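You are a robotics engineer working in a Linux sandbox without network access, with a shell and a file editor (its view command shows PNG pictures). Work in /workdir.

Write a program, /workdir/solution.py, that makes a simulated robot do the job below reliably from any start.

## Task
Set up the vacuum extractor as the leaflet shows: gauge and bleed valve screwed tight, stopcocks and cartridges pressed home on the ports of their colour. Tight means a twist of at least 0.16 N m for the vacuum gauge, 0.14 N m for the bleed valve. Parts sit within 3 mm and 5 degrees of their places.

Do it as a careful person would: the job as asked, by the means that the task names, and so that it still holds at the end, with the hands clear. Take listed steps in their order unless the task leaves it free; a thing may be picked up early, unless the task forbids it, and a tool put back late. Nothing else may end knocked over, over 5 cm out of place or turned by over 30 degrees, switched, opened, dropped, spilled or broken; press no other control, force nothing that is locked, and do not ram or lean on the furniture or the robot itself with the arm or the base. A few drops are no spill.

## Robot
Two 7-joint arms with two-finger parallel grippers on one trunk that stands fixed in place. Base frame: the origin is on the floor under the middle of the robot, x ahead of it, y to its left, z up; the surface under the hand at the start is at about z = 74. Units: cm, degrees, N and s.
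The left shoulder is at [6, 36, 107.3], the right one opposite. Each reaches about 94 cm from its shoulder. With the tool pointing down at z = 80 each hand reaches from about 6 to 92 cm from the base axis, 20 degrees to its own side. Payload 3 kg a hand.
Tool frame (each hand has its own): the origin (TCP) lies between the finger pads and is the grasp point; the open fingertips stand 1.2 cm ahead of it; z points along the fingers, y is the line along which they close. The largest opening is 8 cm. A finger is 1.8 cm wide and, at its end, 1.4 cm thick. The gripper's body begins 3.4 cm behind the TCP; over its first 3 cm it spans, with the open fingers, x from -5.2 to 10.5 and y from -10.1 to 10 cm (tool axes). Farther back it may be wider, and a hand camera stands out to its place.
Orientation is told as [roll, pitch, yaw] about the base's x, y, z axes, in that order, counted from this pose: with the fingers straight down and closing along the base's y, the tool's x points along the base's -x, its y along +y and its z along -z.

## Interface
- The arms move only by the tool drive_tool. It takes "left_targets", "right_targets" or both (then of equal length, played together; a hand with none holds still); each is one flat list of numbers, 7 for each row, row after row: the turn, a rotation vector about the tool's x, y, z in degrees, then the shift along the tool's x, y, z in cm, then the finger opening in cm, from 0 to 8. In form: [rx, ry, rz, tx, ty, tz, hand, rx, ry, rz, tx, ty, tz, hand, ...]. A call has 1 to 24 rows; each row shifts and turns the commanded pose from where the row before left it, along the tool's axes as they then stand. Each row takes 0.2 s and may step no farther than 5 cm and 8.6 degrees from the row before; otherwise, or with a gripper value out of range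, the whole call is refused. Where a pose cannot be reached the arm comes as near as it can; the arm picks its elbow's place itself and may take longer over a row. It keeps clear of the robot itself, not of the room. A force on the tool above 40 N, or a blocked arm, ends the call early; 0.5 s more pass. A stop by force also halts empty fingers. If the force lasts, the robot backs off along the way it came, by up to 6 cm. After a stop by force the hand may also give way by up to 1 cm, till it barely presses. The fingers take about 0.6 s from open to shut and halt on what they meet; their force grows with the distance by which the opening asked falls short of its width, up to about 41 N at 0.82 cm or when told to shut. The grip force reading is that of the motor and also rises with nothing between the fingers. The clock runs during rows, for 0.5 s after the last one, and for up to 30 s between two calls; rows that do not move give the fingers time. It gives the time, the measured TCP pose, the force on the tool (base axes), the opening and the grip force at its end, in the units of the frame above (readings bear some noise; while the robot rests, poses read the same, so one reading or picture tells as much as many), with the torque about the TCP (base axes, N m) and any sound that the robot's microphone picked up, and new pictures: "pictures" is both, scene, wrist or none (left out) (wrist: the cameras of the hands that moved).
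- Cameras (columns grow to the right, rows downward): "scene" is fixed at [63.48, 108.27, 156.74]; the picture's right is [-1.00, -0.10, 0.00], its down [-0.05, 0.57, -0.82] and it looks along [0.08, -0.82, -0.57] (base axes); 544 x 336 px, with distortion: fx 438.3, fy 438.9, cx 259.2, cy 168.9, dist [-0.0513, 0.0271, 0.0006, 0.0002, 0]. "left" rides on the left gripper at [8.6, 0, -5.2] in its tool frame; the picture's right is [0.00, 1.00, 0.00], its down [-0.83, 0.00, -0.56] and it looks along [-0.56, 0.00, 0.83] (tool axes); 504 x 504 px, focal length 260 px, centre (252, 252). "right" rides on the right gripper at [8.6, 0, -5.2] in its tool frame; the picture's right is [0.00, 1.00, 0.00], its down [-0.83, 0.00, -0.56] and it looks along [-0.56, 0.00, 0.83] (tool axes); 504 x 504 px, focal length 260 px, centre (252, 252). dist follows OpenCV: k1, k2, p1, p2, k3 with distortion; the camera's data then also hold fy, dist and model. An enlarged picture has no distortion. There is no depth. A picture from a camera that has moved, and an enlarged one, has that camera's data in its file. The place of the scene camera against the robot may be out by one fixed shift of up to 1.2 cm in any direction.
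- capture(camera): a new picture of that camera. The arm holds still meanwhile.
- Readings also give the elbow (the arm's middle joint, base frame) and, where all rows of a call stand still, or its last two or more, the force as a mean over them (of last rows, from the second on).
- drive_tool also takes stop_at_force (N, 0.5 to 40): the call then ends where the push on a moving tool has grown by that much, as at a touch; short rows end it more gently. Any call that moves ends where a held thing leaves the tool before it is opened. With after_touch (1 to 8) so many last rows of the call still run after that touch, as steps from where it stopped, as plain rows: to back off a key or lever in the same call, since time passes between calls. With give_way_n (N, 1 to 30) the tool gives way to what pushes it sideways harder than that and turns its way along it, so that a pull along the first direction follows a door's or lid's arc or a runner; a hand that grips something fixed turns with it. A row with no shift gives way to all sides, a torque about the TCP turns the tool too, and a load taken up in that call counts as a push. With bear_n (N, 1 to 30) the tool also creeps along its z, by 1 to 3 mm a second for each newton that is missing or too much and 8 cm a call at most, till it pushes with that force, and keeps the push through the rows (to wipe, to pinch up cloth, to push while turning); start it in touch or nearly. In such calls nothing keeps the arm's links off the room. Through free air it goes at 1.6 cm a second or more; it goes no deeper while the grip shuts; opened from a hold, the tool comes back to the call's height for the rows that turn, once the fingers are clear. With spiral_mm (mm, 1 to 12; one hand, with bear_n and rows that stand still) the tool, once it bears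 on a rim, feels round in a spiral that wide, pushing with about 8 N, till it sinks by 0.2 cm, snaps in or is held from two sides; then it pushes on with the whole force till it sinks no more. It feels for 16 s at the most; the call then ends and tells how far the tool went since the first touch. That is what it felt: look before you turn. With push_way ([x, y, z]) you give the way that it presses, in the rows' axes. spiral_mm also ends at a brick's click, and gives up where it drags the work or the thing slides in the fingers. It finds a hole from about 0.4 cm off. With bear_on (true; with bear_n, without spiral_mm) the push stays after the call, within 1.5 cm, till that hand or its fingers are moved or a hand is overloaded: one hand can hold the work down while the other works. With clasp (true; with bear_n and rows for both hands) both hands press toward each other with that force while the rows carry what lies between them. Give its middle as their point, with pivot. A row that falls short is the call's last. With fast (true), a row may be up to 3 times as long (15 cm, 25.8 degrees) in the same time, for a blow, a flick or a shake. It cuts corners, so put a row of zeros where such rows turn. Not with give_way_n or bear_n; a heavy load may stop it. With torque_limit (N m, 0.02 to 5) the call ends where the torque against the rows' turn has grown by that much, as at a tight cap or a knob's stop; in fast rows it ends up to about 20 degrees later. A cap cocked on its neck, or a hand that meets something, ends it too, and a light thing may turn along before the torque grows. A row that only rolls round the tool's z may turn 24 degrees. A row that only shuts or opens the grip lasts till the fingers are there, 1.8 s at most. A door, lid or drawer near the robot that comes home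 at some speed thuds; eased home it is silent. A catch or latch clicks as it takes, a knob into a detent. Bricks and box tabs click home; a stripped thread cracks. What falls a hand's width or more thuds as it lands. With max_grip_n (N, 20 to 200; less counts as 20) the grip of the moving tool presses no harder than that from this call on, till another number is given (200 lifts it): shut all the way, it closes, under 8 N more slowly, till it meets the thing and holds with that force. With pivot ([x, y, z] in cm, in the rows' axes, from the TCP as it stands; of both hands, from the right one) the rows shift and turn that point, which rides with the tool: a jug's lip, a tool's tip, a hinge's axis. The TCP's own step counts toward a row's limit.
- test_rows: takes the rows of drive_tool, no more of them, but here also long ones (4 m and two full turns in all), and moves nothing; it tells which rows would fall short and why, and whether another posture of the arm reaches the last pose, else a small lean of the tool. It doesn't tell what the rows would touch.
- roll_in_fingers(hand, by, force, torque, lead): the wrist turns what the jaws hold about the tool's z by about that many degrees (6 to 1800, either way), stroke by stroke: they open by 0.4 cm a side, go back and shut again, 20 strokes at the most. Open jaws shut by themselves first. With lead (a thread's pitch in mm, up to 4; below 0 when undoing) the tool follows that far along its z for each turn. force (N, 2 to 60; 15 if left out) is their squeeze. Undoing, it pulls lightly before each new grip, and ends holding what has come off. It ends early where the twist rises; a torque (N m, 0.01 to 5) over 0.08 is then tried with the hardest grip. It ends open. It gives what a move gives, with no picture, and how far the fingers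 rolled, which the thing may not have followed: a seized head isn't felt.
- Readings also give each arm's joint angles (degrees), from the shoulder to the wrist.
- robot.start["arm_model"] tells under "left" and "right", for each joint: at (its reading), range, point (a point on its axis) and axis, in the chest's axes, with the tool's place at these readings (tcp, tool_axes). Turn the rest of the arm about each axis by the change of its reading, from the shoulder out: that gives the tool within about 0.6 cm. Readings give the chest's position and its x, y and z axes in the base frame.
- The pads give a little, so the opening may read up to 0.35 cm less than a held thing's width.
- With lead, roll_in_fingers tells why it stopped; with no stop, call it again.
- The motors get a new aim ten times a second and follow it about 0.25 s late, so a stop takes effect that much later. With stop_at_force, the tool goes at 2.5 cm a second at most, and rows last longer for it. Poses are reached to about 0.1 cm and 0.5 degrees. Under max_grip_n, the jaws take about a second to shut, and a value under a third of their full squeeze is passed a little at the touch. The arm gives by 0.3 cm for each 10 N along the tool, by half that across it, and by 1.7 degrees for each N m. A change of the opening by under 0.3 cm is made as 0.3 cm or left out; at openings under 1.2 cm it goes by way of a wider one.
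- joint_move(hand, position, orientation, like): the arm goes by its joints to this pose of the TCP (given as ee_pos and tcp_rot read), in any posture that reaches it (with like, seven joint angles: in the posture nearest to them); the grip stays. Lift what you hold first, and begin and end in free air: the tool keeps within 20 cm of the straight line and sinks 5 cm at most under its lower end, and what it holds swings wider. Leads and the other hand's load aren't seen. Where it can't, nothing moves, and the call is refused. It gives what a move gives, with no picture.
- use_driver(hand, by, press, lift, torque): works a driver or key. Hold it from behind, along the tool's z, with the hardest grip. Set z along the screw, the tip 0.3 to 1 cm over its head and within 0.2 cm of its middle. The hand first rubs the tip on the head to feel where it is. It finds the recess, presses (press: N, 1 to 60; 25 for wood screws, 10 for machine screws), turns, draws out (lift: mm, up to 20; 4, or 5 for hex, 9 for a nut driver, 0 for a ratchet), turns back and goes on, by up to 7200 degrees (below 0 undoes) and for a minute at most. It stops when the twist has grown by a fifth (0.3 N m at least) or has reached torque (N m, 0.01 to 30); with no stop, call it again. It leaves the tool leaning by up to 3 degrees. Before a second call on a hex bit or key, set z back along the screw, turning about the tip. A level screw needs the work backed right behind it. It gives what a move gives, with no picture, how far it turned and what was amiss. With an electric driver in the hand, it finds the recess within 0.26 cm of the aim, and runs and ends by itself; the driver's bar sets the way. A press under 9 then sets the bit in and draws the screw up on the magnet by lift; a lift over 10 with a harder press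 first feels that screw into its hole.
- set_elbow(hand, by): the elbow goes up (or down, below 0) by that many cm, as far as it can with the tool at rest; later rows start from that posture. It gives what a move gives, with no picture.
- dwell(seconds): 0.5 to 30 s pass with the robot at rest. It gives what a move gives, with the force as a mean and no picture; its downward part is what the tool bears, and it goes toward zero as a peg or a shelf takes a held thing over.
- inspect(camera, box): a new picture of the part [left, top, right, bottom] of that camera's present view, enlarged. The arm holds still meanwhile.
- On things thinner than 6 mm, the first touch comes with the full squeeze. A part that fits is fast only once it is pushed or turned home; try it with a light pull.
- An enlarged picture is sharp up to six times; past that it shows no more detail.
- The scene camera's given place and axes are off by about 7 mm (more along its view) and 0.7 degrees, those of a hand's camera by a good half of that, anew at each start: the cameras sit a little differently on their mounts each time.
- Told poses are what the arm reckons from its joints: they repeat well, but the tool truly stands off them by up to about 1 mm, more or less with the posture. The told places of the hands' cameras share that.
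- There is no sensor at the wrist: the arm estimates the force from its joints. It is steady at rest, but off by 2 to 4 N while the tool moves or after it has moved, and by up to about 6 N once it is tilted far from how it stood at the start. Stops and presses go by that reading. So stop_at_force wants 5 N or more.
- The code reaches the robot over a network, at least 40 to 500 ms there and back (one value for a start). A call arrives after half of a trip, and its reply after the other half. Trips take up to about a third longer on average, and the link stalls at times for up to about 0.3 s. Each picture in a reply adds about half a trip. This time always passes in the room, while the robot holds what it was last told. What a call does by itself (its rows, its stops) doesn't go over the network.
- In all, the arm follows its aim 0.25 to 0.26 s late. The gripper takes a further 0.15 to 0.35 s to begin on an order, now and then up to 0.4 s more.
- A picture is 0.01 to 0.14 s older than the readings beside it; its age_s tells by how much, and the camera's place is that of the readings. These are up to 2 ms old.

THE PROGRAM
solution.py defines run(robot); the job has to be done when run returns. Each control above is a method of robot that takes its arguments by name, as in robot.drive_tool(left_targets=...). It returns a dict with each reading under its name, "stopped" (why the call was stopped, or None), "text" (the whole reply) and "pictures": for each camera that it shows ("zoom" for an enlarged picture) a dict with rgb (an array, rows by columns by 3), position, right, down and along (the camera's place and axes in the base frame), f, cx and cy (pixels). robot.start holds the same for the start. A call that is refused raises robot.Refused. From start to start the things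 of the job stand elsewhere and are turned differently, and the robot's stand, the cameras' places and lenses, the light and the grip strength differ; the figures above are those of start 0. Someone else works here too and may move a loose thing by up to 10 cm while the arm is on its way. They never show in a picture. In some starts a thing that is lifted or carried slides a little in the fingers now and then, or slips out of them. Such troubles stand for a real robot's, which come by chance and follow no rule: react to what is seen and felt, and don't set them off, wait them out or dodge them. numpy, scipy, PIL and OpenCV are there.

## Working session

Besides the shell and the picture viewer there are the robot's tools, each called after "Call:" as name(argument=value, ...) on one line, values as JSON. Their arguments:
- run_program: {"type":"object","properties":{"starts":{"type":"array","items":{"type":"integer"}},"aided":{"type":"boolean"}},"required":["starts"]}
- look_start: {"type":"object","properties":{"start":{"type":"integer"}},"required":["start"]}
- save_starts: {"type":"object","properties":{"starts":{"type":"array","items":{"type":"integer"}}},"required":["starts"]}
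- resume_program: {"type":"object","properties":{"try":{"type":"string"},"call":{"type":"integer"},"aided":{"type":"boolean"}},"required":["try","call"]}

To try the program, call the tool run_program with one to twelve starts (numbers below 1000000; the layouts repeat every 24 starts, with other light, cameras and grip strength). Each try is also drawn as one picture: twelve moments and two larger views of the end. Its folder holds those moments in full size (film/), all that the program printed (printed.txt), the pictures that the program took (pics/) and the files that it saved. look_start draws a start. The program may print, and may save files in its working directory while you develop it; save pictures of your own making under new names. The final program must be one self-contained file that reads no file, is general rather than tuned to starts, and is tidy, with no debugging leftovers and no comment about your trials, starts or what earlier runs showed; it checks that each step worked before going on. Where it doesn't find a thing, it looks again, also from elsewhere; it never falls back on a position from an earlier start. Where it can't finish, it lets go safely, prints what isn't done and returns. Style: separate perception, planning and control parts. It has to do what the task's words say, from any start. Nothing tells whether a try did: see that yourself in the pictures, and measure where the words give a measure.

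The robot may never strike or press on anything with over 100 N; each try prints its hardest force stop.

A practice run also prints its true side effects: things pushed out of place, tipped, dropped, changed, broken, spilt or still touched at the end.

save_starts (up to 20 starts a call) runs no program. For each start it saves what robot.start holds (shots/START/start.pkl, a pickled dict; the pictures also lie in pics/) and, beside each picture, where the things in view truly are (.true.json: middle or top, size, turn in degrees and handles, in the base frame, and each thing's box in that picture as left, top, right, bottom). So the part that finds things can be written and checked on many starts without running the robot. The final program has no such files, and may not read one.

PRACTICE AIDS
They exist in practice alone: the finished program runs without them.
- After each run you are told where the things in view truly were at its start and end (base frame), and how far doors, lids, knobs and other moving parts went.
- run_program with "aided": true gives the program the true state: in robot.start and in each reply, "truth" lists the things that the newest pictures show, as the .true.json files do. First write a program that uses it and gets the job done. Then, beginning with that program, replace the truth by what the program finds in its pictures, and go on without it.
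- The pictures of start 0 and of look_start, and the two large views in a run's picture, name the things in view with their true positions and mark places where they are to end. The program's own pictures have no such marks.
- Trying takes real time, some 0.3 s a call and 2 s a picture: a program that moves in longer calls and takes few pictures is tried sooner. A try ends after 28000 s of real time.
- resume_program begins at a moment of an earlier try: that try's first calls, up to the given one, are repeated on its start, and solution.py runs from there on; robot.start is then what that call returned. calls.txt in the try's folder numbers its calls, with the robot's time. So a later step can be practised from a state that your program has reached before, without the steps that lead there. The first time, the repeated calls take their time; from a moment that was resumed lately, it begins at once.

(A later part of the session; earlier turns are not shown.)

```bash
cd /workdir && cat src/1_geometry.py src/2_*.py
```

```text
"""Sets up the vacuum extractor in the leaflet's order.

Steps: tank, rack, four tubes, lid, gauge and bleed valve, stopcocks, cartridges.
Sections: geometry, models, perception, planning, control, job.
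Units are cm, degrees, N and N m; a pose is a 4 x 4 matrix in the base frame.
"""
import itertools
from collections import namedtuple
from contextlib import suppress
from functools import lru_cache
from operator import itemgetter

import cv2
import numpy as np
from scipy.spatial.transform import Rotation


class Trouble(Exception):
    """A step did not go as it should."""


class Moved(Trouble):
    """A thing has been found at another place, so what was planned for it no longer holds."""


class Missing(Trouble):
    """A part has been looked for everywhere in vain."""


first = itemgetter(0)


# ======================================================================
# Geometry
# ======================================================================

def frame(x=0.0, y=0.0, z=0.0, yaw=0.0):
    pose = turn(0, 0, yaw)
    pose[:3, 3] = x, y, z
    return pose


def turn(rx, ry, rz):
    """The pose of a rotation vector."""
    pose = np.eye(4)
    pose[:3, :3] = Rotation.from_rotvec([rx, ry, rz], degrees=True).as_matrix()
    return pose


def rotvec(pose):
    return Rotation.from_matrix(pose[:3, :3]).as_rotvec(degrees=True)


def inv(pose):
    return np.linalg.inv(pose)


def apply(pose, points):
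    return np.asarray(points, float) @ pose[:3, :3].T + pose[:3, 3]


def moved(pose, shift):
    """The pose shifted along the base axes."""
    return frame(*shift) @ pose


def raised(pose, height):
    return moved(pose, (0, 0, height))


def yaw_of(pose):
    return bearing(pose[:, 0])


def tilt_of(pose):
    return float(np.degrees(np.arccos(np.clip(pose[2, 2], -1, 1))))


def upright(pose):
    return frame(*pose[:3, 3], yaw_of(pose))


def bearing(vector):
    return float(np.degrees(np.arctan2(vector[1], vector[0])))


def wrap(angle):
    return (angle + 180) % 360 - 180


def facing_like(pose, other):
    """The pose, turned end for end if it then faces more like the other."""
    return pose @ turn(0, 0, 180) if abs(wrap(yaw_of(pose) - yaw_of(other))) > 90 else pose


def level_distance(a, b):
    return float(np.linalg.norm((a - b)[:2, 3]))


def apart(a, b):
    """Distance and angle between two poses."""
    step = inv(a) @ b
    return float(np.linalg.norm(step[:3, 3])), float(np.linalg.norm(rotvec(step)))


FINGERS_DOWN = np.diag([-1.0, 1.0, -1.0, 1.0])


def tool_at(point, yaw=0.0, pitch=0.0):
    """A tool pose; with a pitch above 0 the fingers lean toward the camera's side."""
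    return frame(*point, yaw) @ turn(0, pitch, 0) @ FINGERS_DOWN


# ======================================================================
# Models of the things
# ======================================================================

class Shape:
    """A rigid thing in its own frame: the edges it shows and the room it takes."""

    def __init__(self):
        self.points = np.zeros((0, 3))
        self.tangents = np.zeros((0, 3))
        self.pillars = []
        self.domes = []
        self.solids = []
        self.lever = None

    def _edge(self, points, tangents):
        self.points = np.vstack([self.points, points])
        self.tangents = np.vstack([self.tangents, tangents])
        return self

    def ring(self, x, y, z, radius, count=24):
        angle = np.linspace(0, 2 * np.pi, count, endpoint=False)
        cos, sin, zero = np.cos(angle), np.sin(angle), np.zeros(count)
        return self._edge(np.c_[x + radius * cos, y + radius * sin, z + zero], np.c_[-sin, cos, zero])

    def line(self, start, end, spacing=0.5):
        start, span = np.array(start, float), np.subtract(end, start)
        length = np.linalg.norm(span)
        count = max(2, round(length / spacing))
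        share = (np.arange(count)[:, None] + 0.5) / count
        return self._edge(start + share * span, np.tile(span / length, (count, 1)))

    def rectangle(self, half_x, half_y, z, corner=0.2):
        for side in (-1, 1):
            self.line((corner - half_x, side * half_y, z), (half_x - corner, side * half_y, z))
            self.line((side * half_x, corner - half_y, z), (side * half_x, half_y - corner, z), 0.35)
        return self

    def pillar(self, x, y, radius, z0, z1):
        """The outline of an upright cylinder, which depends on where it is seen from."""
        self.pillars.append((x, y, radius, z0, z1))
        return self

    def dome(self, x, y, z, radius, side):
        """The outline of a ball's upper (side 1) or lower (side -1) half."""
        self.domes.append((x, y, z, radius, side))
        return self

    def cylinder(self, x, y, radius, z0, z1, opaque=True):
        self.solids.append((True, np.array([x, y, (z0 + z1) / 2]),
                            np.array([radius, radius, (z1 - z0) / 2]), opaque))
        return self

    def box(self, low, high, opaque=True):
        self.solids.append((False, np.add(low, high) / 2, np.abs(np.subtract(high, low)) / 2, opaque))
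        return self

    def joined(self, parts):
        """A new shape: this one with upright parts, given as (shape, (x, y, z))."""
        whole = Shape()
        for shape, (x, y, z) in [(self, (0, 0, 0)), *parts]:
            whole._edge(shape.points + (x, y, z), shape.tangents)
            whole.pillars += [(px + x, py + y, r, z0 + z, z1 + z) for px, py, r, z0, z1 in shape.pillars]
            whole.solids += [(kind, mid + (x, y, z), half, opaque) for kind, mid, half, opaque in shape.solids]
        return whole

    def edges(self, eye):
        """Points and tangents of the edges that the thing itself does not hide from the eye."""
        seen = Shape()._edge(self.points, self.tangents)
        for x, y, radius, z0, z1 in self.pillars:
            distance = np.hypot(eye[0] - x, eye[1] - y)
            if distance > 1.5 * radius:
                for angle in np.arctan2(eye[1] - y, eye[0] - x) + np.arccos(radius / distance) * np.array([-1, 1]):
                    px, py = x + radius * np.cos(angle), y + radius * np.sin(angle)
                    seen.line((px, py, z0), (px, py, z1), 0.15 if z1 - z0 < 3 else 0.3)
        for *middle, radius, side in self.domes:
            ray = eye - middle
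            across = np.array([-ray[1], ray[0], 0]) + 1e-9
            axes = np.array([across, np.cross(ray, across), ray])
            axes /= np.linalg.norm(axes, axis=1, keepdims=True)
            rim = Shape().ring(0, 0, radius ** 2 / np.linalg.norm(ray), radius, 32 if radius > 0.5 else 16)
            points, tangents = rim.points @ axes, rim.tangents @ axes
            half = side * points[:, 2] > 0
            seen._edge(middle + points[half], tangents[half])
        shown = ~self.hides(seen.points, eye, -0.03)
        return seen.points[shown], seen.tangents[shown]

    def hides(self, points, eye, margin):
        """Which of the points lie behind the opaque solids, grown by the margin."""
        ray = eye - points
        ray[np.abs(ray) < 1e-9] = 1e-9
        hidden = np.zeros(len(points), bool)
        for is_round, middle, half, opaque in self.solids:
            if not opaque:
                continue
            start, size = points - middle, half + margin
            low, high = (-size - start) / ray, (size - start) / ray
            enter, leave = np.minimum(low, high).max(1), np.maximum(low, high).min(1)
            if is_round:
                a, b = (ray[:, :2] ** 2).sum(1), (ray[:, :2] * start[:, :2]).sum(1)
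                root = np.sqrt(np.maximum(b * b - a * ((start[:, :2] ** 2).sum(1) - size[0] ** 2), 0))
                enter, leave = np.maximum(enter, (-b - root) / a), np.minimum(leave, (root - b) / a)
            hidden |= np.maximum(enter, 0) < np.minimum(leave, 1)
        return hidden

    @property
    def bounds(self):
        middles, halves = (np.array([solid[k] for solid in self.solids]) for k in (1, 2))
        return (middles - halves).min(0), (middles + halves).max(0)

    @property
    def height(self):
        return self.bounds[1][2]

    @property
    def corners(self):
        return np.array(list(itertools.product(*zip(*self.bounds))))

    def distance(self, points):
        """The least distance of the points from the solids; below 0 inside them."""
        least = np.inf
        for is_round, middle, half, _ in self.solids:
            out = np.abs(points - middle) - half
            if is_round:
                out = np.c_[np.linalg.norm((points - middle)[:, :2], axis=1) - half[0], out[:, 2]]
            gap = np.linalg.norm(np.maximum(out, 0), axis=1) + np.minimum(out.max(1), 0)
            least = min(least, gap.min())
        return least

    def skin(self, spacing=0.5):
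        """Points spread over the surface of the solids."""
        skin = []
        for is_round, middle, half, _ in self.solids:
            axes = [np.linspace(-h, h, int(np.ceil(2 * h / spacing)) + 1) for h in half]
            grid = np.stack(np.meshgrid(*axes), -1).reshape(-1, 3)
            grid = grid[np.isclose(np.abs(grid), half).any(1)]
            if is_round:
                grid[:, :2] /= np.maximum(np.linalg.norm(grid[:, :2], axis=1) / half[0], 1)[:, None]
            skin.append(middle + grid)
        return np.vstack(skin)


BENCH = 74.0
# The free part of the bench lies between its front edge and the leaflet.
FRONT, BACK = 52.0, 94.0
# Where a hand's camera sits on its tool.
MOUNT = frame(8.6, 0, -5.2) @ turn(0, -34.1, 0) @ turn(0, 0, 90)
# Long things lie along their own x and face their own -y; z = 0 is their foot.
PORTS = (-6.6, -2.8, 2.8, 6.6)
BOSSES = {"gauge": -10.4, "valve": 10.4}
SLOTS = (-6.75, -2.25, 2.25, 6.75)
COLOURS = ("red", "yellow", "green", "blue")
TANK_RIM = 11.7
TANK_FLOOR = 1.0
RACK_BASE = 0.4
RACK_SHELF = 6.0
LID_UNDERSIDE = 2.4
LID_TOP = 3.4
SOCKET_TOP = 4.4
BOSS_TOP = 5.2
STOPCOCK_FOOT = 3.65
CARTRIDGE_FOOT = 6.25
STEM = 1.05
# The width of each thing where it is gripped, and the opening with which the fingers pass over it.
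WIDTH = {"tank": 0.6, "rack": 1.4, "lid": 6.9, "tube": 1.6, "gauge": 4.0, "valve": 2.6, "stopcock": 1.2,
         "cartridge": 1.55}
OPENING = {"tank": 2.4, "rack": 2.5, "lid": 7.9, "tube": 2.5, "gauge": 5.0, "valve": 3.6, "stopcock": 2.1,
           "cartridge": 3.0}


def feet_shape():
    """The tank's feet, which show more sharply than its glass."""
    shape = Shape()
    for x, y in itertools.product((-10, 10), (-2.8, 2.8)):
        shape.ring(x, y, 0.1, 0.795, 32)
    return shape


def tank_shape():
    shape = feet_shape().rectangle(12.15, 4.16, 11.57)
    for x, y in itertools.product((-1, 1), repeat=2):
        shape.line((12.1 * x, 4.1 * y, 0.5), (12.1 * x, 4.1 * y, 11), 1.0)
    for side in (-1, 1):
        shape.line((-3, -4.2, 2.25 + 0.67 * side), (3, -4.2, 2.25 + 0.67 * side), 0.4)
        shape.line((3 * side, -4.2, 1.6), (3 * side, -4.2, 2.9), 0.3)
        shape.box((-12.2, 3.6 * side, 0), (12.2, 4.2 * side, TANK_RIM), False)
        shape.box((11.6 * side, -4.2, 0), (12.2 * side, 4.2, TANK_RIM), False)
    return shape.box((-12.2, -4.2, 0), (12.2, 4.2, TANK_FLOOR), False)


def rack_shape():
    shape = Shape().rectangle(11.455, 3.47, 0.34, 0.6).box((-11.45, -3.47, 0), (11.45, 3.47, 0.34))
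    for z in (1.79, RACK_SHELF):
        shape.rectangle(9.0, 1.6, z).box((-9, -1.6, z - 0.4), (9, 1.6, z))
        for x in PORTS:
            shape.ring(x, 0, z, 0.848)
    shape.ring(0, 0, 10.1, 0.55).pillar(0, 0, 0.7, 6.1, 9.9)
    return shape.cylinder(0, 0, 0.7, 0, 10.05)


def lid_shape():
    shape = Shape().rectangle(12.18, 4.195, 3.27).rectangle(12.18, 4.195, 2.55)
    shape.box((-12.18, -4.195, 2.55), (12.18, 4.195, 3.27))
    for x in PORTS:
        shape.ring(x, 0, 3.43, 1.187, 40).ring(x, 0, SOCKET_TOP, 0.652)
        shape.cylinder(x, 0, 0.65, LID_TOP, SOCKET_TOP)
    for x in BOSSES.values():
        shape.ring(x, 0, BOSS_TOP, 1.095, 32).ring(x, 0, BOSS_TOP, 0.62).ring(x, 0, LID_TOP, 1.1, 32)
        shape.pillar(x, 0, 1.095, LID_TOP, BOSS_TOP).cylinder(x, 0, 1.095, LID_TOP - 0.1, BOSS_TOP)
    for x, y in itertools.product((-11.1, 11.1), (-3.15, 3.15)):
        shape.cylinder(x, y, 0.4, 0, LID_UNDERSIDE)
    return shape


def tube_shape():
    shape = Shape().ring(0, 0, 7.34, 0.82, 32).ring(0, 0, 8.94, 0.82, 32).ring(0, 0, 9.66, 0.8)
    shape.pillar(0, 0, 0.82, 7.34, 8.94).pillar(0, 0, 0.8, 0.8, 7.3).dome(0, 0, 0.47, 0.8, -1)
    return shape.cylinder(0, 0, 0.82, 7.34, 8.94).cylinder(0, 0, 0.8, 0, 9.7, False)


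def gauge_shape():
    shape = Shape().ring(0, 0, 3.9, 1.8, 64).pillar(0, 0, 1.99, 1.9, 3.75).ring(0, 0, 1.85, 1.98, 48)
    shape.ring(0, 0, 1.8, 1.8, 48).ring(0, 0, 1.6, 0.8)
    shape.pillar(0, 0, 0.5, 0.2, STEM).ring(0, 0, 0.17, 0.5).ring(0, 0, 0, 0.38, 16)
    return shape.cylinder(0, 0, 1.99, 1.8, 3.85).cylinder(0, 0, 0.75, STEM, 1.8).cylinder(0, 0, 0.5, 0, STEM)


def valve_shape():
    shape = Shape().ring(0, 0, 3.67, 1.22, 48).pillar(0, 0, 1.283, 2.15, 3.55).ring(0, 0, 2.13, 1.274, 32)
    shape.pillar(0, 0, 0.496, 0.2, STEM).ring(0, 0, 0.1, 0.5).ring(0, 0, 1.14, 0.8)
    return shape.cylinder(0, 0, 1.25, 2.05, 3.66).cylinder(0, 0, 0.8, STEM, 2.05).cylinder(0, 0, 0.49, 0, STEM)


def stopcock_shape():
    shape = Shape().ring(0, 0, 3.49, 0.622, 32).ring(0, 0, 3.49, 0.323, 16).ring(0, 0, 0.864, 0.622, 32)
    shape.pillar(0, 0, 0.62, 0.9, 3.4).ring(0, 0, 0.05, 0.177, 16).pillar(0, 0, 0.184, 0.1, 0.7)
    shape.cylinder(0, 0, 0.615, 0.8, 3.49).cylinder(0, 0, 0.18, 0, 0.8)
    shape.pillar(0, -1.2, 0.215, 1.07, 2.69).ring(0, -1.2, 2.69, 0.215, 16).ring(0, -1.2, 1.07, 0.215, 16)
    shape.dome(0, -1.2, 2.59, 0.21, 1).dome(0, -1.2, 1.17, 0.21, -1)
    shape.lever = (0, -1.2, 1.9)
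    return shape.cylinder(0, -1.2, 0.215, 1.07, 2.69).box((-0.28, -1.0, 1.4), (0.28, -0.5, 1.95))


def cartridge_shape():
    shape = Shape().ring(0, 0, 7.4, 1.046, 40).ring(0, 0, 7.4, 0.655).ring(0, 0, 7.21, 1.054, 32)
    shape.ring(0, 0, 4.82, 0.794, 32).ring(0, 0, 6.61, 0.804, 32).ring(0, 0, 1.17, 0.77).ring(0, 0, 0.06, 0.18, 16)
    shape.pillar(0, 0, 0.794, 4.82, 6.6).pillar(0, 0, 0.77, 1.2, 4.8).pillar(0, 0, 0.185, 0.1, 0.7)
    return shape.cylinder(0, 0, 0.77, 1.1, 7.2).cylinder(0, 0, 1.045, 7.2, 7.4).cylinder(0, 0, 0.18, 0, 1.1)


def holder_shape(half_x, half_y, height):
    shape = Shape().rectangle(half_x, half_y, height).rectangle(half_x, half_y, 0.02)
    return shape.box((-half_x, -half_y, -0.5), (half_x, half_y, height))


def hand_shape(opening):
    """The gripper in its tool frame."""
    shape = Shape().box((-1.9, -10, -6), (1.9, 10, -3.45)).box((-2.6, -10.2, -12), (2.6, 10.2, -6))
    shape.box((-5.2, -1.7, -8.5), (-2.5, 1.7, -4.5)).box((6.9, -1.5, -8.5), (11.2, 1.5, -4.2), False)
    shape.cylinder(0, 0, 4.6, -24, -11, False)
    for side in (-1, 1):
        for half_x, inner, outer, z0, z1 in ((0.9, 0, 1.42, -0.6, 1.17), (0.95, 0.85, 1.75, -1.1, -0.6),
                                             (1.0, 1.1, 2.15, -1.7, -1.1), (1.05, 1.05, 2.55, -3.45, -1.7)):
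< truncated lines 377-589 >
...s[np.ix_(similar, np.linalg.norm(grid - grid[column], axis=1) < 2.5 + alike // 30)] = -np.inf
    return found


def spun(pose, angles):
    """The pose turned about the upright through its origin, by each of the angles."""
    return [frame(*pose[:3, 3], angle) @ frame(*-pose[:3, 3]) @ pose for angle in angles]


def tipped(pose, height, tilts, step, spins=(0,)):
    """The pose tipped to all sides by each tilt, about the point of its axis at that height, and spun."""
    pivot = frame(0, 0, height)
    return [pose @ pivot @ turn(tilt * np.cos(side), tilt * np.sin(side), 0) @ turn(0, 0, spin) @ inv(pivot)
            for tilt in tilts for spin in spins
            for side in np.linspace(0, 2 * np.pi, max(1, round(360 * np.sin(np.radians(tilt)) / step)), False)]


def edge_offsets(view, pixels, normals, reach):
    """Where the picture's edge lies along each normal (pixels), and its contrast."""
    steps = np.arange(-reach - 1, reach + 1.01, 0.5)
    profile = 0
    for side in (-2, 0, 2):
        spots = pixels[:, None] + steps[:, None] * normals[:, None] + side * (normals[:, None, ::-1] * (-1, 1))
        profile = profile + cv2.remap(view.smooth, spots.astype(np.float32), None, cv2.INTER_CUBIC,
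                                      borderMode=cv2.BORDER_REPLICATE) / 3
    slope = np.linalg.norm(profile[:, 2:] - profile[:, :-2], axis=2)
    before, middle, after, steps = slope[:, :-2], slope[:, 1:-1], slope[:, 2:], steps[2:-2]
    merit = np.where((middle >= before) & (middle > after), middle, 0) * np.exp(-(steps / reach) ** 2)
    best = (np.arange(len(pixels)), merit.argmax(1))
    bend = np.minimum(before[best] - 2 * middle[best] + after[best], -1e-6)
    offsets = steps[best[1]] + np.clip(0.25 * (before[best] - after[best]) / bend, -0.5, 0.5)
    return offsets, np.where(merit[best] > 0, middle[best], 0)


def edge_equations(view, shape, pose, reach, frames):
    """Weighted linear equations for the small motions, in the frames, that lay the shape on the picture."""
    points, tangents = view.edges(shape, pose)
    if len(points) == 0:
        return np.zeros((0, 6 * len(frames))), np.zeros(0)
    normals = view.normals(points, tangents)
    offsets, contrast = edge_offsets(view, view.project(points), normals, reach)
    weight = np.sqrt(np.clip((contrast - 1.5) / 8, 0, 1) / (1 + (offsets / max(0.6, reach / 4)) ** 2))
    local = (points - view.eye) @ view.pose[:3, :3]
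    pull = np.c_[normals, -(normals * local[:, :2]).sum(1) / local[:, 2]] * (view.focal / local[:, 2:])
    pull = pull @ view.pose[:3, :3].T
    columns = []
    for about in frames:
        columns += [pull @ about[:3, :3], np.cross(points - about[:3, 3], pull) @ about[:3, :3] * np.pi / 180]
    weight /= EDGE_NOISE
    return np.hstack(columns) * weight[:, None], offsets * weight


def twist(motion):
    return frame(*motion[:3]) @ turn(*motion[3:])


# The error of one edge point in pixels, allowing for neighbours that err alike.
EDGE_NOISE = 2.5
# How far a pose is trusted: along x, y, z and about x, y, z.
STANDING = (3, 3, 0.06, 0.1, 0.1, 20)
LOOSE = (3, 3, 3, 30, 30, 30)


def fit(views, shape, guess, trust, slack=0.25, about=None):
    """The pose that lays the shape's edges on the pictures', from a guess that is off by up to the slack."""
    about = upright(guess) if about is None else about
    prior = np.diag(1 / np.array(trust, float))
    motion, pose = np.zeros(6), guess
    for share in (1, 1, 0.6, 0.6, 0.3, 0.3, 0.15, 0.1, 0, 0):
        blocks = [edge_equations(view, shape, pose, max(2.5, share * slack * view.scale(pose[:3, 3])),
                                 [about @ frame(*motion[:3])]) for view in views]
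        matrix = np.vstack([block[0] for block in blocks] + [prior])
        wanted = np.concatenate([block[1] for block in blocks] + [-prior @ motion])
        motion = motion + np.linalg.lstsq(matrix, wanted, rcond=None)[0]
        pose = about @ twist(motion) @ inv(about) @ guess
    return pose


def edge_marks(views, shape, pose):
    """For each edge point of the shape that shows, how well its picture bears it out: 1 at best."""
    marks = [np.zeros(0)]
    for view in views:
        points, tangents = view.edges(shape, pose)
        if len(points):
            seen = cv2.remap(view.field(), np.float32(view.project(points))[None], None, cv2.INTER_LINEAR)[0]
            marks.append((seen * doubled(view.normals(points, tangents))).sum(1))
    return np.concatenate(marks)


def agreement(views, shape, pose):
    """The share, roughly, of the shape's edges that the pictures bear out."""
    marks = edge_marks(views, shape, pose)
    return float(marks.sum() / max(len(marks), 30))


def lever_spin(views, shape, pose):
    """The angle by which the pictures clearly show a part's lever to be turned from the pose."""
    def evidence(spin):
        turned = pose @ turn(0, 0, spin)
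        if apply(turned, shape.lever)[2] < BENCH - 0.05:
            return -np.inf
        return (edge_marks(views, shape, turned) - 0.3).sum() + 2.5 * (spin == 0)

    return max(range(0, 360, 4), key=evidence)


def standing(pose):
    return frame(*pose[:2, 3], BENCH, yaw_of(pose))


def best_fit(views, shape, guesses, trust, slack, about=None):
    """The agreement and the pose of the best fit; the first guess has the benefit of the doubt."""
    poses = [fit(views, shape, guess, trust, slack, about) for guess in guesses]
    marks = [agreement(views, shape, pose) for pose in poses]
    pose = poses[np.argmax(np.add(marks, 0.05 * (np.arange(len(marks)) == 0)))]
    if shape.lever and (spin := lever_spin(views, shape, pose)):
        pose = fit(views, shape, pose @ turn(0, 0, spin), trust, slack / 3, about)
    return agreement(views, shape, pose), pose


def fit_standing(view, shape, pose):
    """Agreement and pose of a thing that stands on the bench within about 2 cm of a pose."""
    pose = standing(pose)
    rough = candidates([view], shape, spun(pose, range(-5, 6)), (2, 2), 0.2)[0]
    return best_fit([view], shape, [pose, rough], STANDING, 0.25)


def fit_held(view, shape, pose, tool):
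    """Agreement and pose of a part that may have slid and swung between the pads."""
    axes = (tool @ turn(0, -55, 0))[:3, [0, 2, 1]].T
    rocked = [tool @ turn(angle, 0, 0) @ inv(tool) @ pose for angle in (0, -1, 1, -2, 2)]
    swung = [tool @ turn(0, angle, 0) @ inv(tool) @ pose for angle in np.arange(-15, 15.1, 1.5)]
    near = candidates([view], shape, rocked, (0.25, 0.2, 0.2), (0.05, 0.2, 0.04), 2, axes)
    far = candidates([view], shape, swung, (1.4, 1.4, 0.15), (0.08, 0.2, 0.05), 8, axes)
    return best_fit([view], shape, [*near, pose, *far], (0.3, 0.08, 0.3, 1, 3, 1.5), 0.15, tool)


def search_bench(view, shape, middle, spans):
    """Where on the bench a thing that faces the robot shows best: (agreement, pose), the best first."""
    found = []
    for rough in candidates([view], shape, spun(frame(*middle, BENCH), range(-170, -9, 4)), spans, 0.55, 12):
        near = candidates([view], shape, spun(rough, np.arange(-4, 4.1, 1.33)), (0.6, 0.6), 0.15)
        found.append(best_fit([view], shape, near, (3, 3, 0.2, 0.2, 0.2, 20), 0.3))
    return sorted(found, key=first, reverse=True)


def calibrate(groups, shape, poses):
    """The correction of a hand camera's mount, from groups of views of one standing thing.

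    The views of a group differ only by a turn of the wrist. The poses are the thing's as each
    view shows it by the told mount. Gives the correction and the thing's pose.
    """
    views = [view for group in groups for view in group]
    seen = [inv(view.told) @ pose for view, pose in zip(views, poses)]
    corners = np.array(list(itertools.product((-8, 8), (-3, 3), (0, 6))), float)
    start = frame(*np.mean([pose[:2, 3] for pose in poses], 0), BENCH, yaw_of(poses[0]))
    trust = np.r_[[0.6] * 3, [0.6] * 3, 5, 5, 0.01, 0.1, 0.1, 20, ([0.04] * 3 + [0.06] * 3) * len(groups)]
    values = np.zeros(len(trust))
    for reach in (None, None, 8, 5, 4, 3, 2.5, 2.5, 2.5):
        correction, pose = twist(values[:6]), start @ twist(values[6:12])
        matrix, wanted = [np.diag(1 / trust)], [-values / trust]
        for index, group in enumerate(groups):
            columns = np.r_[:12, 12 + 6 * index:18 + 6 * index]
            there = pose @ twist(values[columns[12:]])
            for view in group:
                view.pose = view.told @ correction
                frames = [view.pose, there, there]
                if reach is None:
                    shown = apply(view.pose @ seen[views.index(view)], corners)
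                    block, error = point_equations(apply(there, corners), shown, frames)
                else:
                    block, error = edge_equations(view, shape, there, reach, frames)
                rows = np.zeros((len(error), len(values)))
                rows[:, columns] = block * np.repeat([-1, 1, 1], 6)
                matrix.append(rows)
                wanted.append(error)
        values = values + np.linalg.lstsq(np.vstack(matrix), np.concatenate(wanted), rcond=None)[0]
    return twist(values[:6]), start @ twist(values[6:12])


def point_equations(points, targets, frames):
    """Linear equations for the small motions, in the frames, that bring points onto targets."""
    pull, spots = np.tile(np.eye(3), (len(points), 1)) / 0.15, np.repeat(points, 3, 0)
    columns = []
    for about in frames:
        columns += [pull @ about[:3, :3], np.cross(spots - about[:3, 3], pull) @ about[:3, :3] * np.pi / 180]
    return np.hstack(columns), (targets - points).ravel() / 0.15


HUES = {"red": 2, "yellow": 46, "green": 145, "blue": 225}


def hue_masks(rgb):
    """For each strong colour, the pixels that have it."""
    hue, saturation, value = cv2.split(cv2.cvtColor(np.float32(rgb) / 255, cv2.COLOR_RGB2HSV))
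    return {name: (saturation > 0.36) & (value > 0.1) & (np.abs(wrap(hue - own)) < 25) for name, own in HUES.items()}


def colour_name(colours):
    """The name of the strong colour that most of the samples have, or None."""
    if len(colours) == 0:
        return None
    votes = {name: mask.mean() for name, mask in hue_masks(colours[None]).items()}
    name = max(votes, key=votes.get)
    return name if votes[name] > 0.4 else None


def ring_colour(view, pose, x, z, radius):
    return colour_name(view.colours(apply(pose, Shape().ring(x, 0, z, radius).points)))


# For each small part: the height of its most telling patch, that patch's tones beside the part's colour,
# and the tilts in which the part comes to rest on the bench.
TELLTALE = {"tube": (8.15, ("white",), (90,)), "gauge": (2.4, ("white", "yellow"), (50, 90, 180)),
            "valve": (2.6, ("black",), (69, 180)), "stopcock": (2.3, (), (90, 180)), "cartridge": (5.7, (), (87,))}


def part_colour(view, part, pose):
    return ring_colour(view, pose, 0, *{"stopcock": (3.1, 0.5), "cartridge": (5.7, 0.7)}[part.kind])


def colour_fits(views, part, pose):
    """Tells that no picture shows another colour there than the part's own, if it has one."""
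    return part.colour is None or all(part_colour(view, part, pose) in (None, part.colour) for view in views)


def telltales(view, part, things, count):
    """Points where the picture has a lost part's tones and no known thing accounts for them; the likeliest first."""
    x, y = np.meshgrid(np.arange(FRONT + 1, BACK + 2, 0.25), np.arange(-60, 60, 0.25))
    points = np.dstack([x, y, np.full(x.shape, BENCH + 1)])
    pixels = np.float32(view.project(points))
    rgb = cv2.remap(view.smooth, pixels, None, cv2.INTER_LINEAR, borderMode=cv2.BORDER_REPLICATE)
    grey = rgb.mean(2)
    around = cv2.medianBlur(np.uint8(grey), 61) + 1.0
    patch, ground = (cv2.morphologyEx(grey, cv2.MORPH_OPEN, np.ones((size, size), np.uint8)) for size in (4, 17))
    masks = {**hue_masks(rgb), "black": grey < 0.55 * around,
             "white": np.clip(3 * (patch / np.maximum(ground, around) - 1.08), 0, 1)}
    weight = np.max([masks[tone] for tone in TELLTALE[part.kind][1] or (part.colour,)], axis=0).astype(np.float32)
    weight *= ((pixels > 0) & (pixels < view.size - 1)).all(2)
    marked = weight > 0
    supports = [thing for thing in things if thing.kind in (*STOCK, "lid")]
    blind = view.screens[:1] + screens_of(thing for thing in things if thing not in supports)
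    weight[marked] *= np.where(hidden(points[marked], view.eye, screens_of(supports), 0.2), 0.2, 1)
    weight[marked] *= ~hidden(points[marked], view.eye, blind, 0.35)
    weight = cv2.GaussianBlur(weight, (0, 0), 2.5) / (1 + (np.hypot(x - part.pose[0, 3], y - part.pose[1, 3]) / 25) ** 2)
    found = []
    while len(found) < count and weight.max() > 0.025:
        best = points[np.unravel_index(weight.argmax(), weight.shape)]
        weight[np.linalg.norm(points - best, axis=2) < 3.5] = 0
        ray = np.linspace(best, view.eye, 60)
        found.append(ray[np.argmin(hidden(ray, view.eye, screens_of(supports), 0.0))])
    return found


def refine(views, shape, guesses, height, spins=(0,), axes=np.eye(3)):
    """Agreement and pose of the fit from each rough guess at a thing that may lie in any way."""
    for guess in guesses:
        near = candidates(views, shape, tipped(guess, height, (0, 4, 8), 4, spins), (0.2, 0.2, 0.4), (0.1, 0.1, 0.2),
                          1, axes)
        yield best_fit(views, shape, near, LOOSE, 0.25, guess @ frame(0, 0, height))


def fit_fallen(views, part, point, eye):
    """Agreements and poses of a small part whose telling patch lies on the line from the point to the eye."""
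    height, _, rests = TELLTALE[part.kind]
    ray = (eye - point) / np.linalg.norm(eye - point)
    axes = Rotation.align_vectors([ray], [(0, 0, 1)])[0].as_matrix().T
    skin, span = part.shape.skin(), 2 if part.kind == "gauge" else 1
    spins = (0, 90, 180, 270) if part.shape.lever else (0,)
    guesses = []
    for tilts, step, depth, count in ((rests, 6, 0, 3), (range(0, 181, 15), 15, part.shape.height / 3, 6)):
        poses = tipped(frame(*point) @ frame(0, 0, -height), height, tilts, step, spins)
        poses = [moved(pose, ray * (depth + (point[2] - 1 - apply(pose, skin)[:, 2].min()) / ray[2])) for pose in poses]
        guesses += candidates(views, part.shape, poses, (span, span, depth + 0.3), (0.2, 0.2, 0.3), count, axes, 20)
    return refine(views, part.shape, guesses, height, axes=axes)


def fit_askew(views, shape, guess):
    """Agreements and poses of a long part that lies near the guess, perhaps on top of something."""
    poses = tipped(raised(guess, 2), 0, range(0, 25, 6), 6, range(-12, 13, 4))
    return refine(views, shape, [guess, *candidates(views, shape, poses, (3, 3, 2.5), 0.5, 4)], 0, (0, -2, 2))


def fit_perched(views, part, spot):
    """Agreement and pose of a part that stands at a spot, however it is turned there."""
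    rough = candidates(views, part.shape, [spot], (0.3, 0.3, 0.8), 0.1, 2)
    return best_fit(views, part.shape, [spot, *rough], (0.3, 0.3, 0.4, 2, 2, 10), 0.2)
```

```bash
cd /workdir && sed -n 374,465p src/1_geometry.py; sed -n 1,126p src/2_perception.py
```

```text
    for side in (-1, 1):
        for half_x, inner, outer, z0, z1 in ((0.9, 0, 1.42, -0.6, 1.17), (0.95, 0.85, 1.75, -1.1, -0.6),
                                             (1.0, 1.1, 2.15, -1.7, -1.1), (1.05, 1.05, 2.55, -3.45, -1.7)):
            shape.box((-half_x, side * (opening / 2 + inner), z0), (half_x, side * (opening / 2 + outer), z1))
    return shape


SHAPES = {"tank": tank_shape(), "rack": rack_shape(), "lid": lid_shape(), "tube": tube_shape(),
          "gauge": gauge_shape(), "valve": valve_shape(), "stopcock": stopcock_shape(),
          "cartridge": cartridge_shape(),
          "tube holder": holder_shape(8.8, 2.06, 3.42), "fitting holder": holder_shape(4.75, 1.75, 1.65),
          "stopcock holder": holder_shape(8.22, 1.48, 1.4), "cartridge holder": holder_shape(8.78, 2.03, 3.6)}

# What each holder is delivered with: kind, and the place of its foot.
STOCK = {"tube holder": [("tube", (x, 0, 0.5)) for x in SLOTS],
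         "fitting holder": [("gauge", (-3, 0, 0.6)), ("valve", (3, 0, 0.6))],
         "stopcock holder": [("stopcock", (x, 0, 0.63)) for x in SLOTS],
         "cartridge holder": [("cartridge", (x, 0, 0.52)) for x in SLOTS]}
SLOT_RADIUS = {"tube holder": 0.87, "fitting holder": 0.55, "stopcock holder": 0.25, "cartridge holder": 0.83}


class Thing:
    """A thing with its place; it rides with its carrier (a thing or an arm), if it has one."""

    def __init__(self, kind, pose, carrier=None):
        self.kind, self.shape, self.colour = kind, SHAPES[kind], None
        self.carrier, self.local, self.load = None, pose, []
        # The carrier it came on, the grips that failed on it, and whether it is missing, or snapped or screwed fast.
        self.home, self.bad_holds, self.lost, self.fast = carrier, [], False, False
        self.put(pose, carrier)

    def __str__(self):
        return f"{self.colour} {self.kind}" if self.colour else self.kind

    @property
    def pose(self):
        return self.local if self.carrier is None else self.carrier.pose @ self.local

    @pose.setter
    def pose(self, pose):
        self.local = pose if self.carrier is None else inv(self.carrier.pose) @ pose

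    def put(self, pose, carrier):
        if self.carrier is not None:
            self.carrier.load.remove(self)
        if carrier is not None:
            carrier.load.append(self)
        self.carrier = carrier
        self.pose = pose

    def points(self, spacing=0.5):
        return apply(self.pose, self.shape.skin(spacing))

    @property
    def root(self):
        """The thing that stands on the bench and bears this one."""
        return self.carrier.root if isinstance(self.carrier, Thing) else self

    @property
    def family(self):
        """The thing and all that rides with it."""
        return [self] + [thing for part in self.load for thing in part.family]

    @property
    def whole(self):
        """The shape with all that rides with it."""
        return self.shape.joined([(part.whole, part.local[:3, 3]) for part in self.load])


class Seat(namedtuple("Seat", "base spot depth push play")):
    """A place for a part's foot, at a spot in the frame of a base.

    The part goes down by the depth from the seat's mouth, under the push; no more than the play may then be left.
    """

    @property
    def pose(self):
        return self.base.pose @ self.spot


# The depth, push and play of each part's seat in the extractor.
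ENTRY = {"rack": (TANK_RIM - TANK_FLOOR, 8, 0.25), "tube": (RACK_SHELF - RACK_BASE, 6, 0.3),
         "lid": (LID_UNDERSIDE, 10, 0.25), "gauge": (STEM, 6, 0.7), "valve": (STEM, 6, 0.88),
         "stopcock": (0.75, 8, 0.45), "cartridge": (0.9, 12, 0.72)}


def free_slots(part):
    """The empty seats for a part in the holder that it came in."""
    holder = part.home
    stock = STOCK[holder.kind] if holder else ()
    return [Seat(holder, frame(x, y, z), holder.shape.height - z, 6, 0.25) for kind, (x, y, z) in stock
            if kind == part.kind and all(abs(other.local[0, 3] - x) > 1 for other in holder.load)]


# ======================================================================
# Perception
# ======================================================================

class View:
    """A picture with its camera, and the things known to stand in the way."""

    def __init__(self, picture, correction, screens=()):
        self.rgb = picture["rgb"]
        self.smooth = cv2.GaussianBlur(self.rgb.astype(np.float32), (0, 0), 0.8)
        self.told = camera_pose(picture)
        self.pose = self.told @ correction
        self.focal = picture["f"]
        self.centre = np.array([picture["cx"], picture["cy"]]) - 0.5
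        self.size = np.array(self.rgb.shape[1::-1])
        self.screens = list(screens)
        self.fields = {}

    @property
    def eye(self):
        return self.pose[:3, 3]

    def project(self, points):
        local = (points - self.eye) @ self.pose[:3, :3]
        return self.centre + self.focal * local[..., :2] / np.maximum(local[..., 2:], 0.1)

    def normals(self, points, tangents):
        along = self.project(points + 0.01 * tangents) - self.project(points)
        along /= np.linalg.norm(along, axis=-1, keepdims=True) + 1e-12
        return np.stack([-along[..., 1], along[..., 0]], -1)

    def scale(self, point):
        """Pixels per cm at a point."""
        return self.focal / max(1.0, (point - self.eye) @ self.pose[:3, 2])

    def shows(self, points):
        pixels = self.project(points)
        return ((pixels > 3) & (pixels < self.size - 4)).all(1) & ~hidden(points, self.eye, self.screens)

    def edges(self, shape, pose):
        """The edge points of a shape that show in this picture, with their tangents."""
        points, tangents = shape.edges(apply(inv(pose), self.eye))
        points, tangents = apply(pose, points), tangents @ pose[:3, :3].T
        shown = self.shows(points)
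        return points[shown], tangents[shown]

    def field(self, blur=0.0):
        """Edge directions as doubled angles; the length saturates at 1 with the contrast."""
        if not self.fields:
            gx, gy = (cv2.Sobel(self.smooth, cv2.CV_32F, *order, scale=1 / 8) for order in ((1, 0), (0, 1)))
            field = np.dstack([(gx * gx - gy * gy).sum(2), (2 * gx * gy).sum(2)])
            power = np.linalg.norm(field, axis=2, keepdims=True)
            self.fields[0] = field / (power + max(6.0, 10 * float(np.median(power))))
        blur = round(2 * blur) / 2
        if blur not in self.fields:
            self.fields[blur] = cv2.GaussianBlur(self.fields[0], (0, 0), blur)
        return self.fields[blur]

    def colours(self, points):
        """The colours at those of the points that show."""
        pixels = np.rint(self.project(points[self.shows(points)])).astype(int)
        return self.smooth[pixels[:, 1], pixels[:, 0]]


def hidden(points, eye, screens, margin=0.04):
    """Which of the points lie behind one of the screens, given as (shape, pose)."""
    behind = np.zeros(len(points), bool)
    for shape, pose in screens:
        back = inv(pose)
        behind |= shape.hides(apply(back, points), apply(back, eye), margin)
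    return behind


def screens_of(things):
    return [(thing.shape, thing.pose) for thing in things]


def camera_pose(picture):
    pose = frame(*picture["position"])
    axes = np.column_stack([picture["right"], picture["down"], picture["along"]])
    pose[:3, :3] = Rotation.from_matrix(axes).as_matrix()
    return pose


def sweep(view, shape, pose, shifts, blur, most=160):
    """How well the picture's edges agree with the shape, for each shift of its pose."""
    points, tangents = view.edges(shape, pose)
    if len(points) < 8:
        return np.zeros(len(shifts))
    some = np.unique(np.linspace(0, len(points) - 1, most).astype(int))
    points, tangents = points[some], tangents[some]
    axes = view.pose[:3, :3]
    local, offsets = np.float32((points - view.eye) @ axes), np.float32(shifts @ axes)
    zoom = np.float32(view.focal) / np.maximum(offsets[:, 2:] + local[:, 2], np.float32(0.1))
    u, v = ((offsets[:, k:k + 1] + local[:, k]) * zoom + np.float32(view.centre[k]) for k in (0, 1))
    seen = cv2.remap(view.field(blur), u, v, cv2.INTER_LINEAR).reshape(len(shifts), -1)
    return seen @ np.float32(doubled(view.normals(points, tangents))).ravel() / len(points)


def doubled(directions):
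    return np.c_[directions[:, 0] ** 2 - directions[:, 1] ** 2, 2 * directions.prod(1)]


def candidates(views, shape, poses, spans, steps, count=1, axes=np.eye(3), alike=10):
    """Those of the poses, each shifted along the axes within the spans, that agree best with the pictures.

    Of neighbours that differ by less than the angle alike, only the best is given.
    """
    steps = np.broadcast_to(steps, len(spans))
    ranges = (np.arange(-limit, limit + 1) for limit in np.rint(spans / steps))
    grid = np.stack(np.meshgrid(*ranges), -1).reshape(-1, len(spans))
    shifts = grid * steps @ axes[:len(spans)]
    blurs = [0.45 * steps[0] * view.scale(apply(poses[0], shape.points.mean(0))) for view in views]
    scores = np.array([sum(sweep(view, shape, pose, shifts, blur) for view, blur in zip(views, blurs))
                       for pose in poses])
    turns = Rotation.from_matrix(np.array(poses)[:, :3, :3])
    found = []
    for _ in range(count):
        row, column = np.unravel_index(scores.argmax(), scores.shape)
        found.append(moved(poses[row], shifts[column]))
        similar = np.degrees((turns[row].inv() * turns).magnitude()) <= alike
        scores[np.ix_(similar, np.linalg.norm(grid - grid[column], axis=1) < 2.5 + alike // 30)] = -np.inf
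    return found
```

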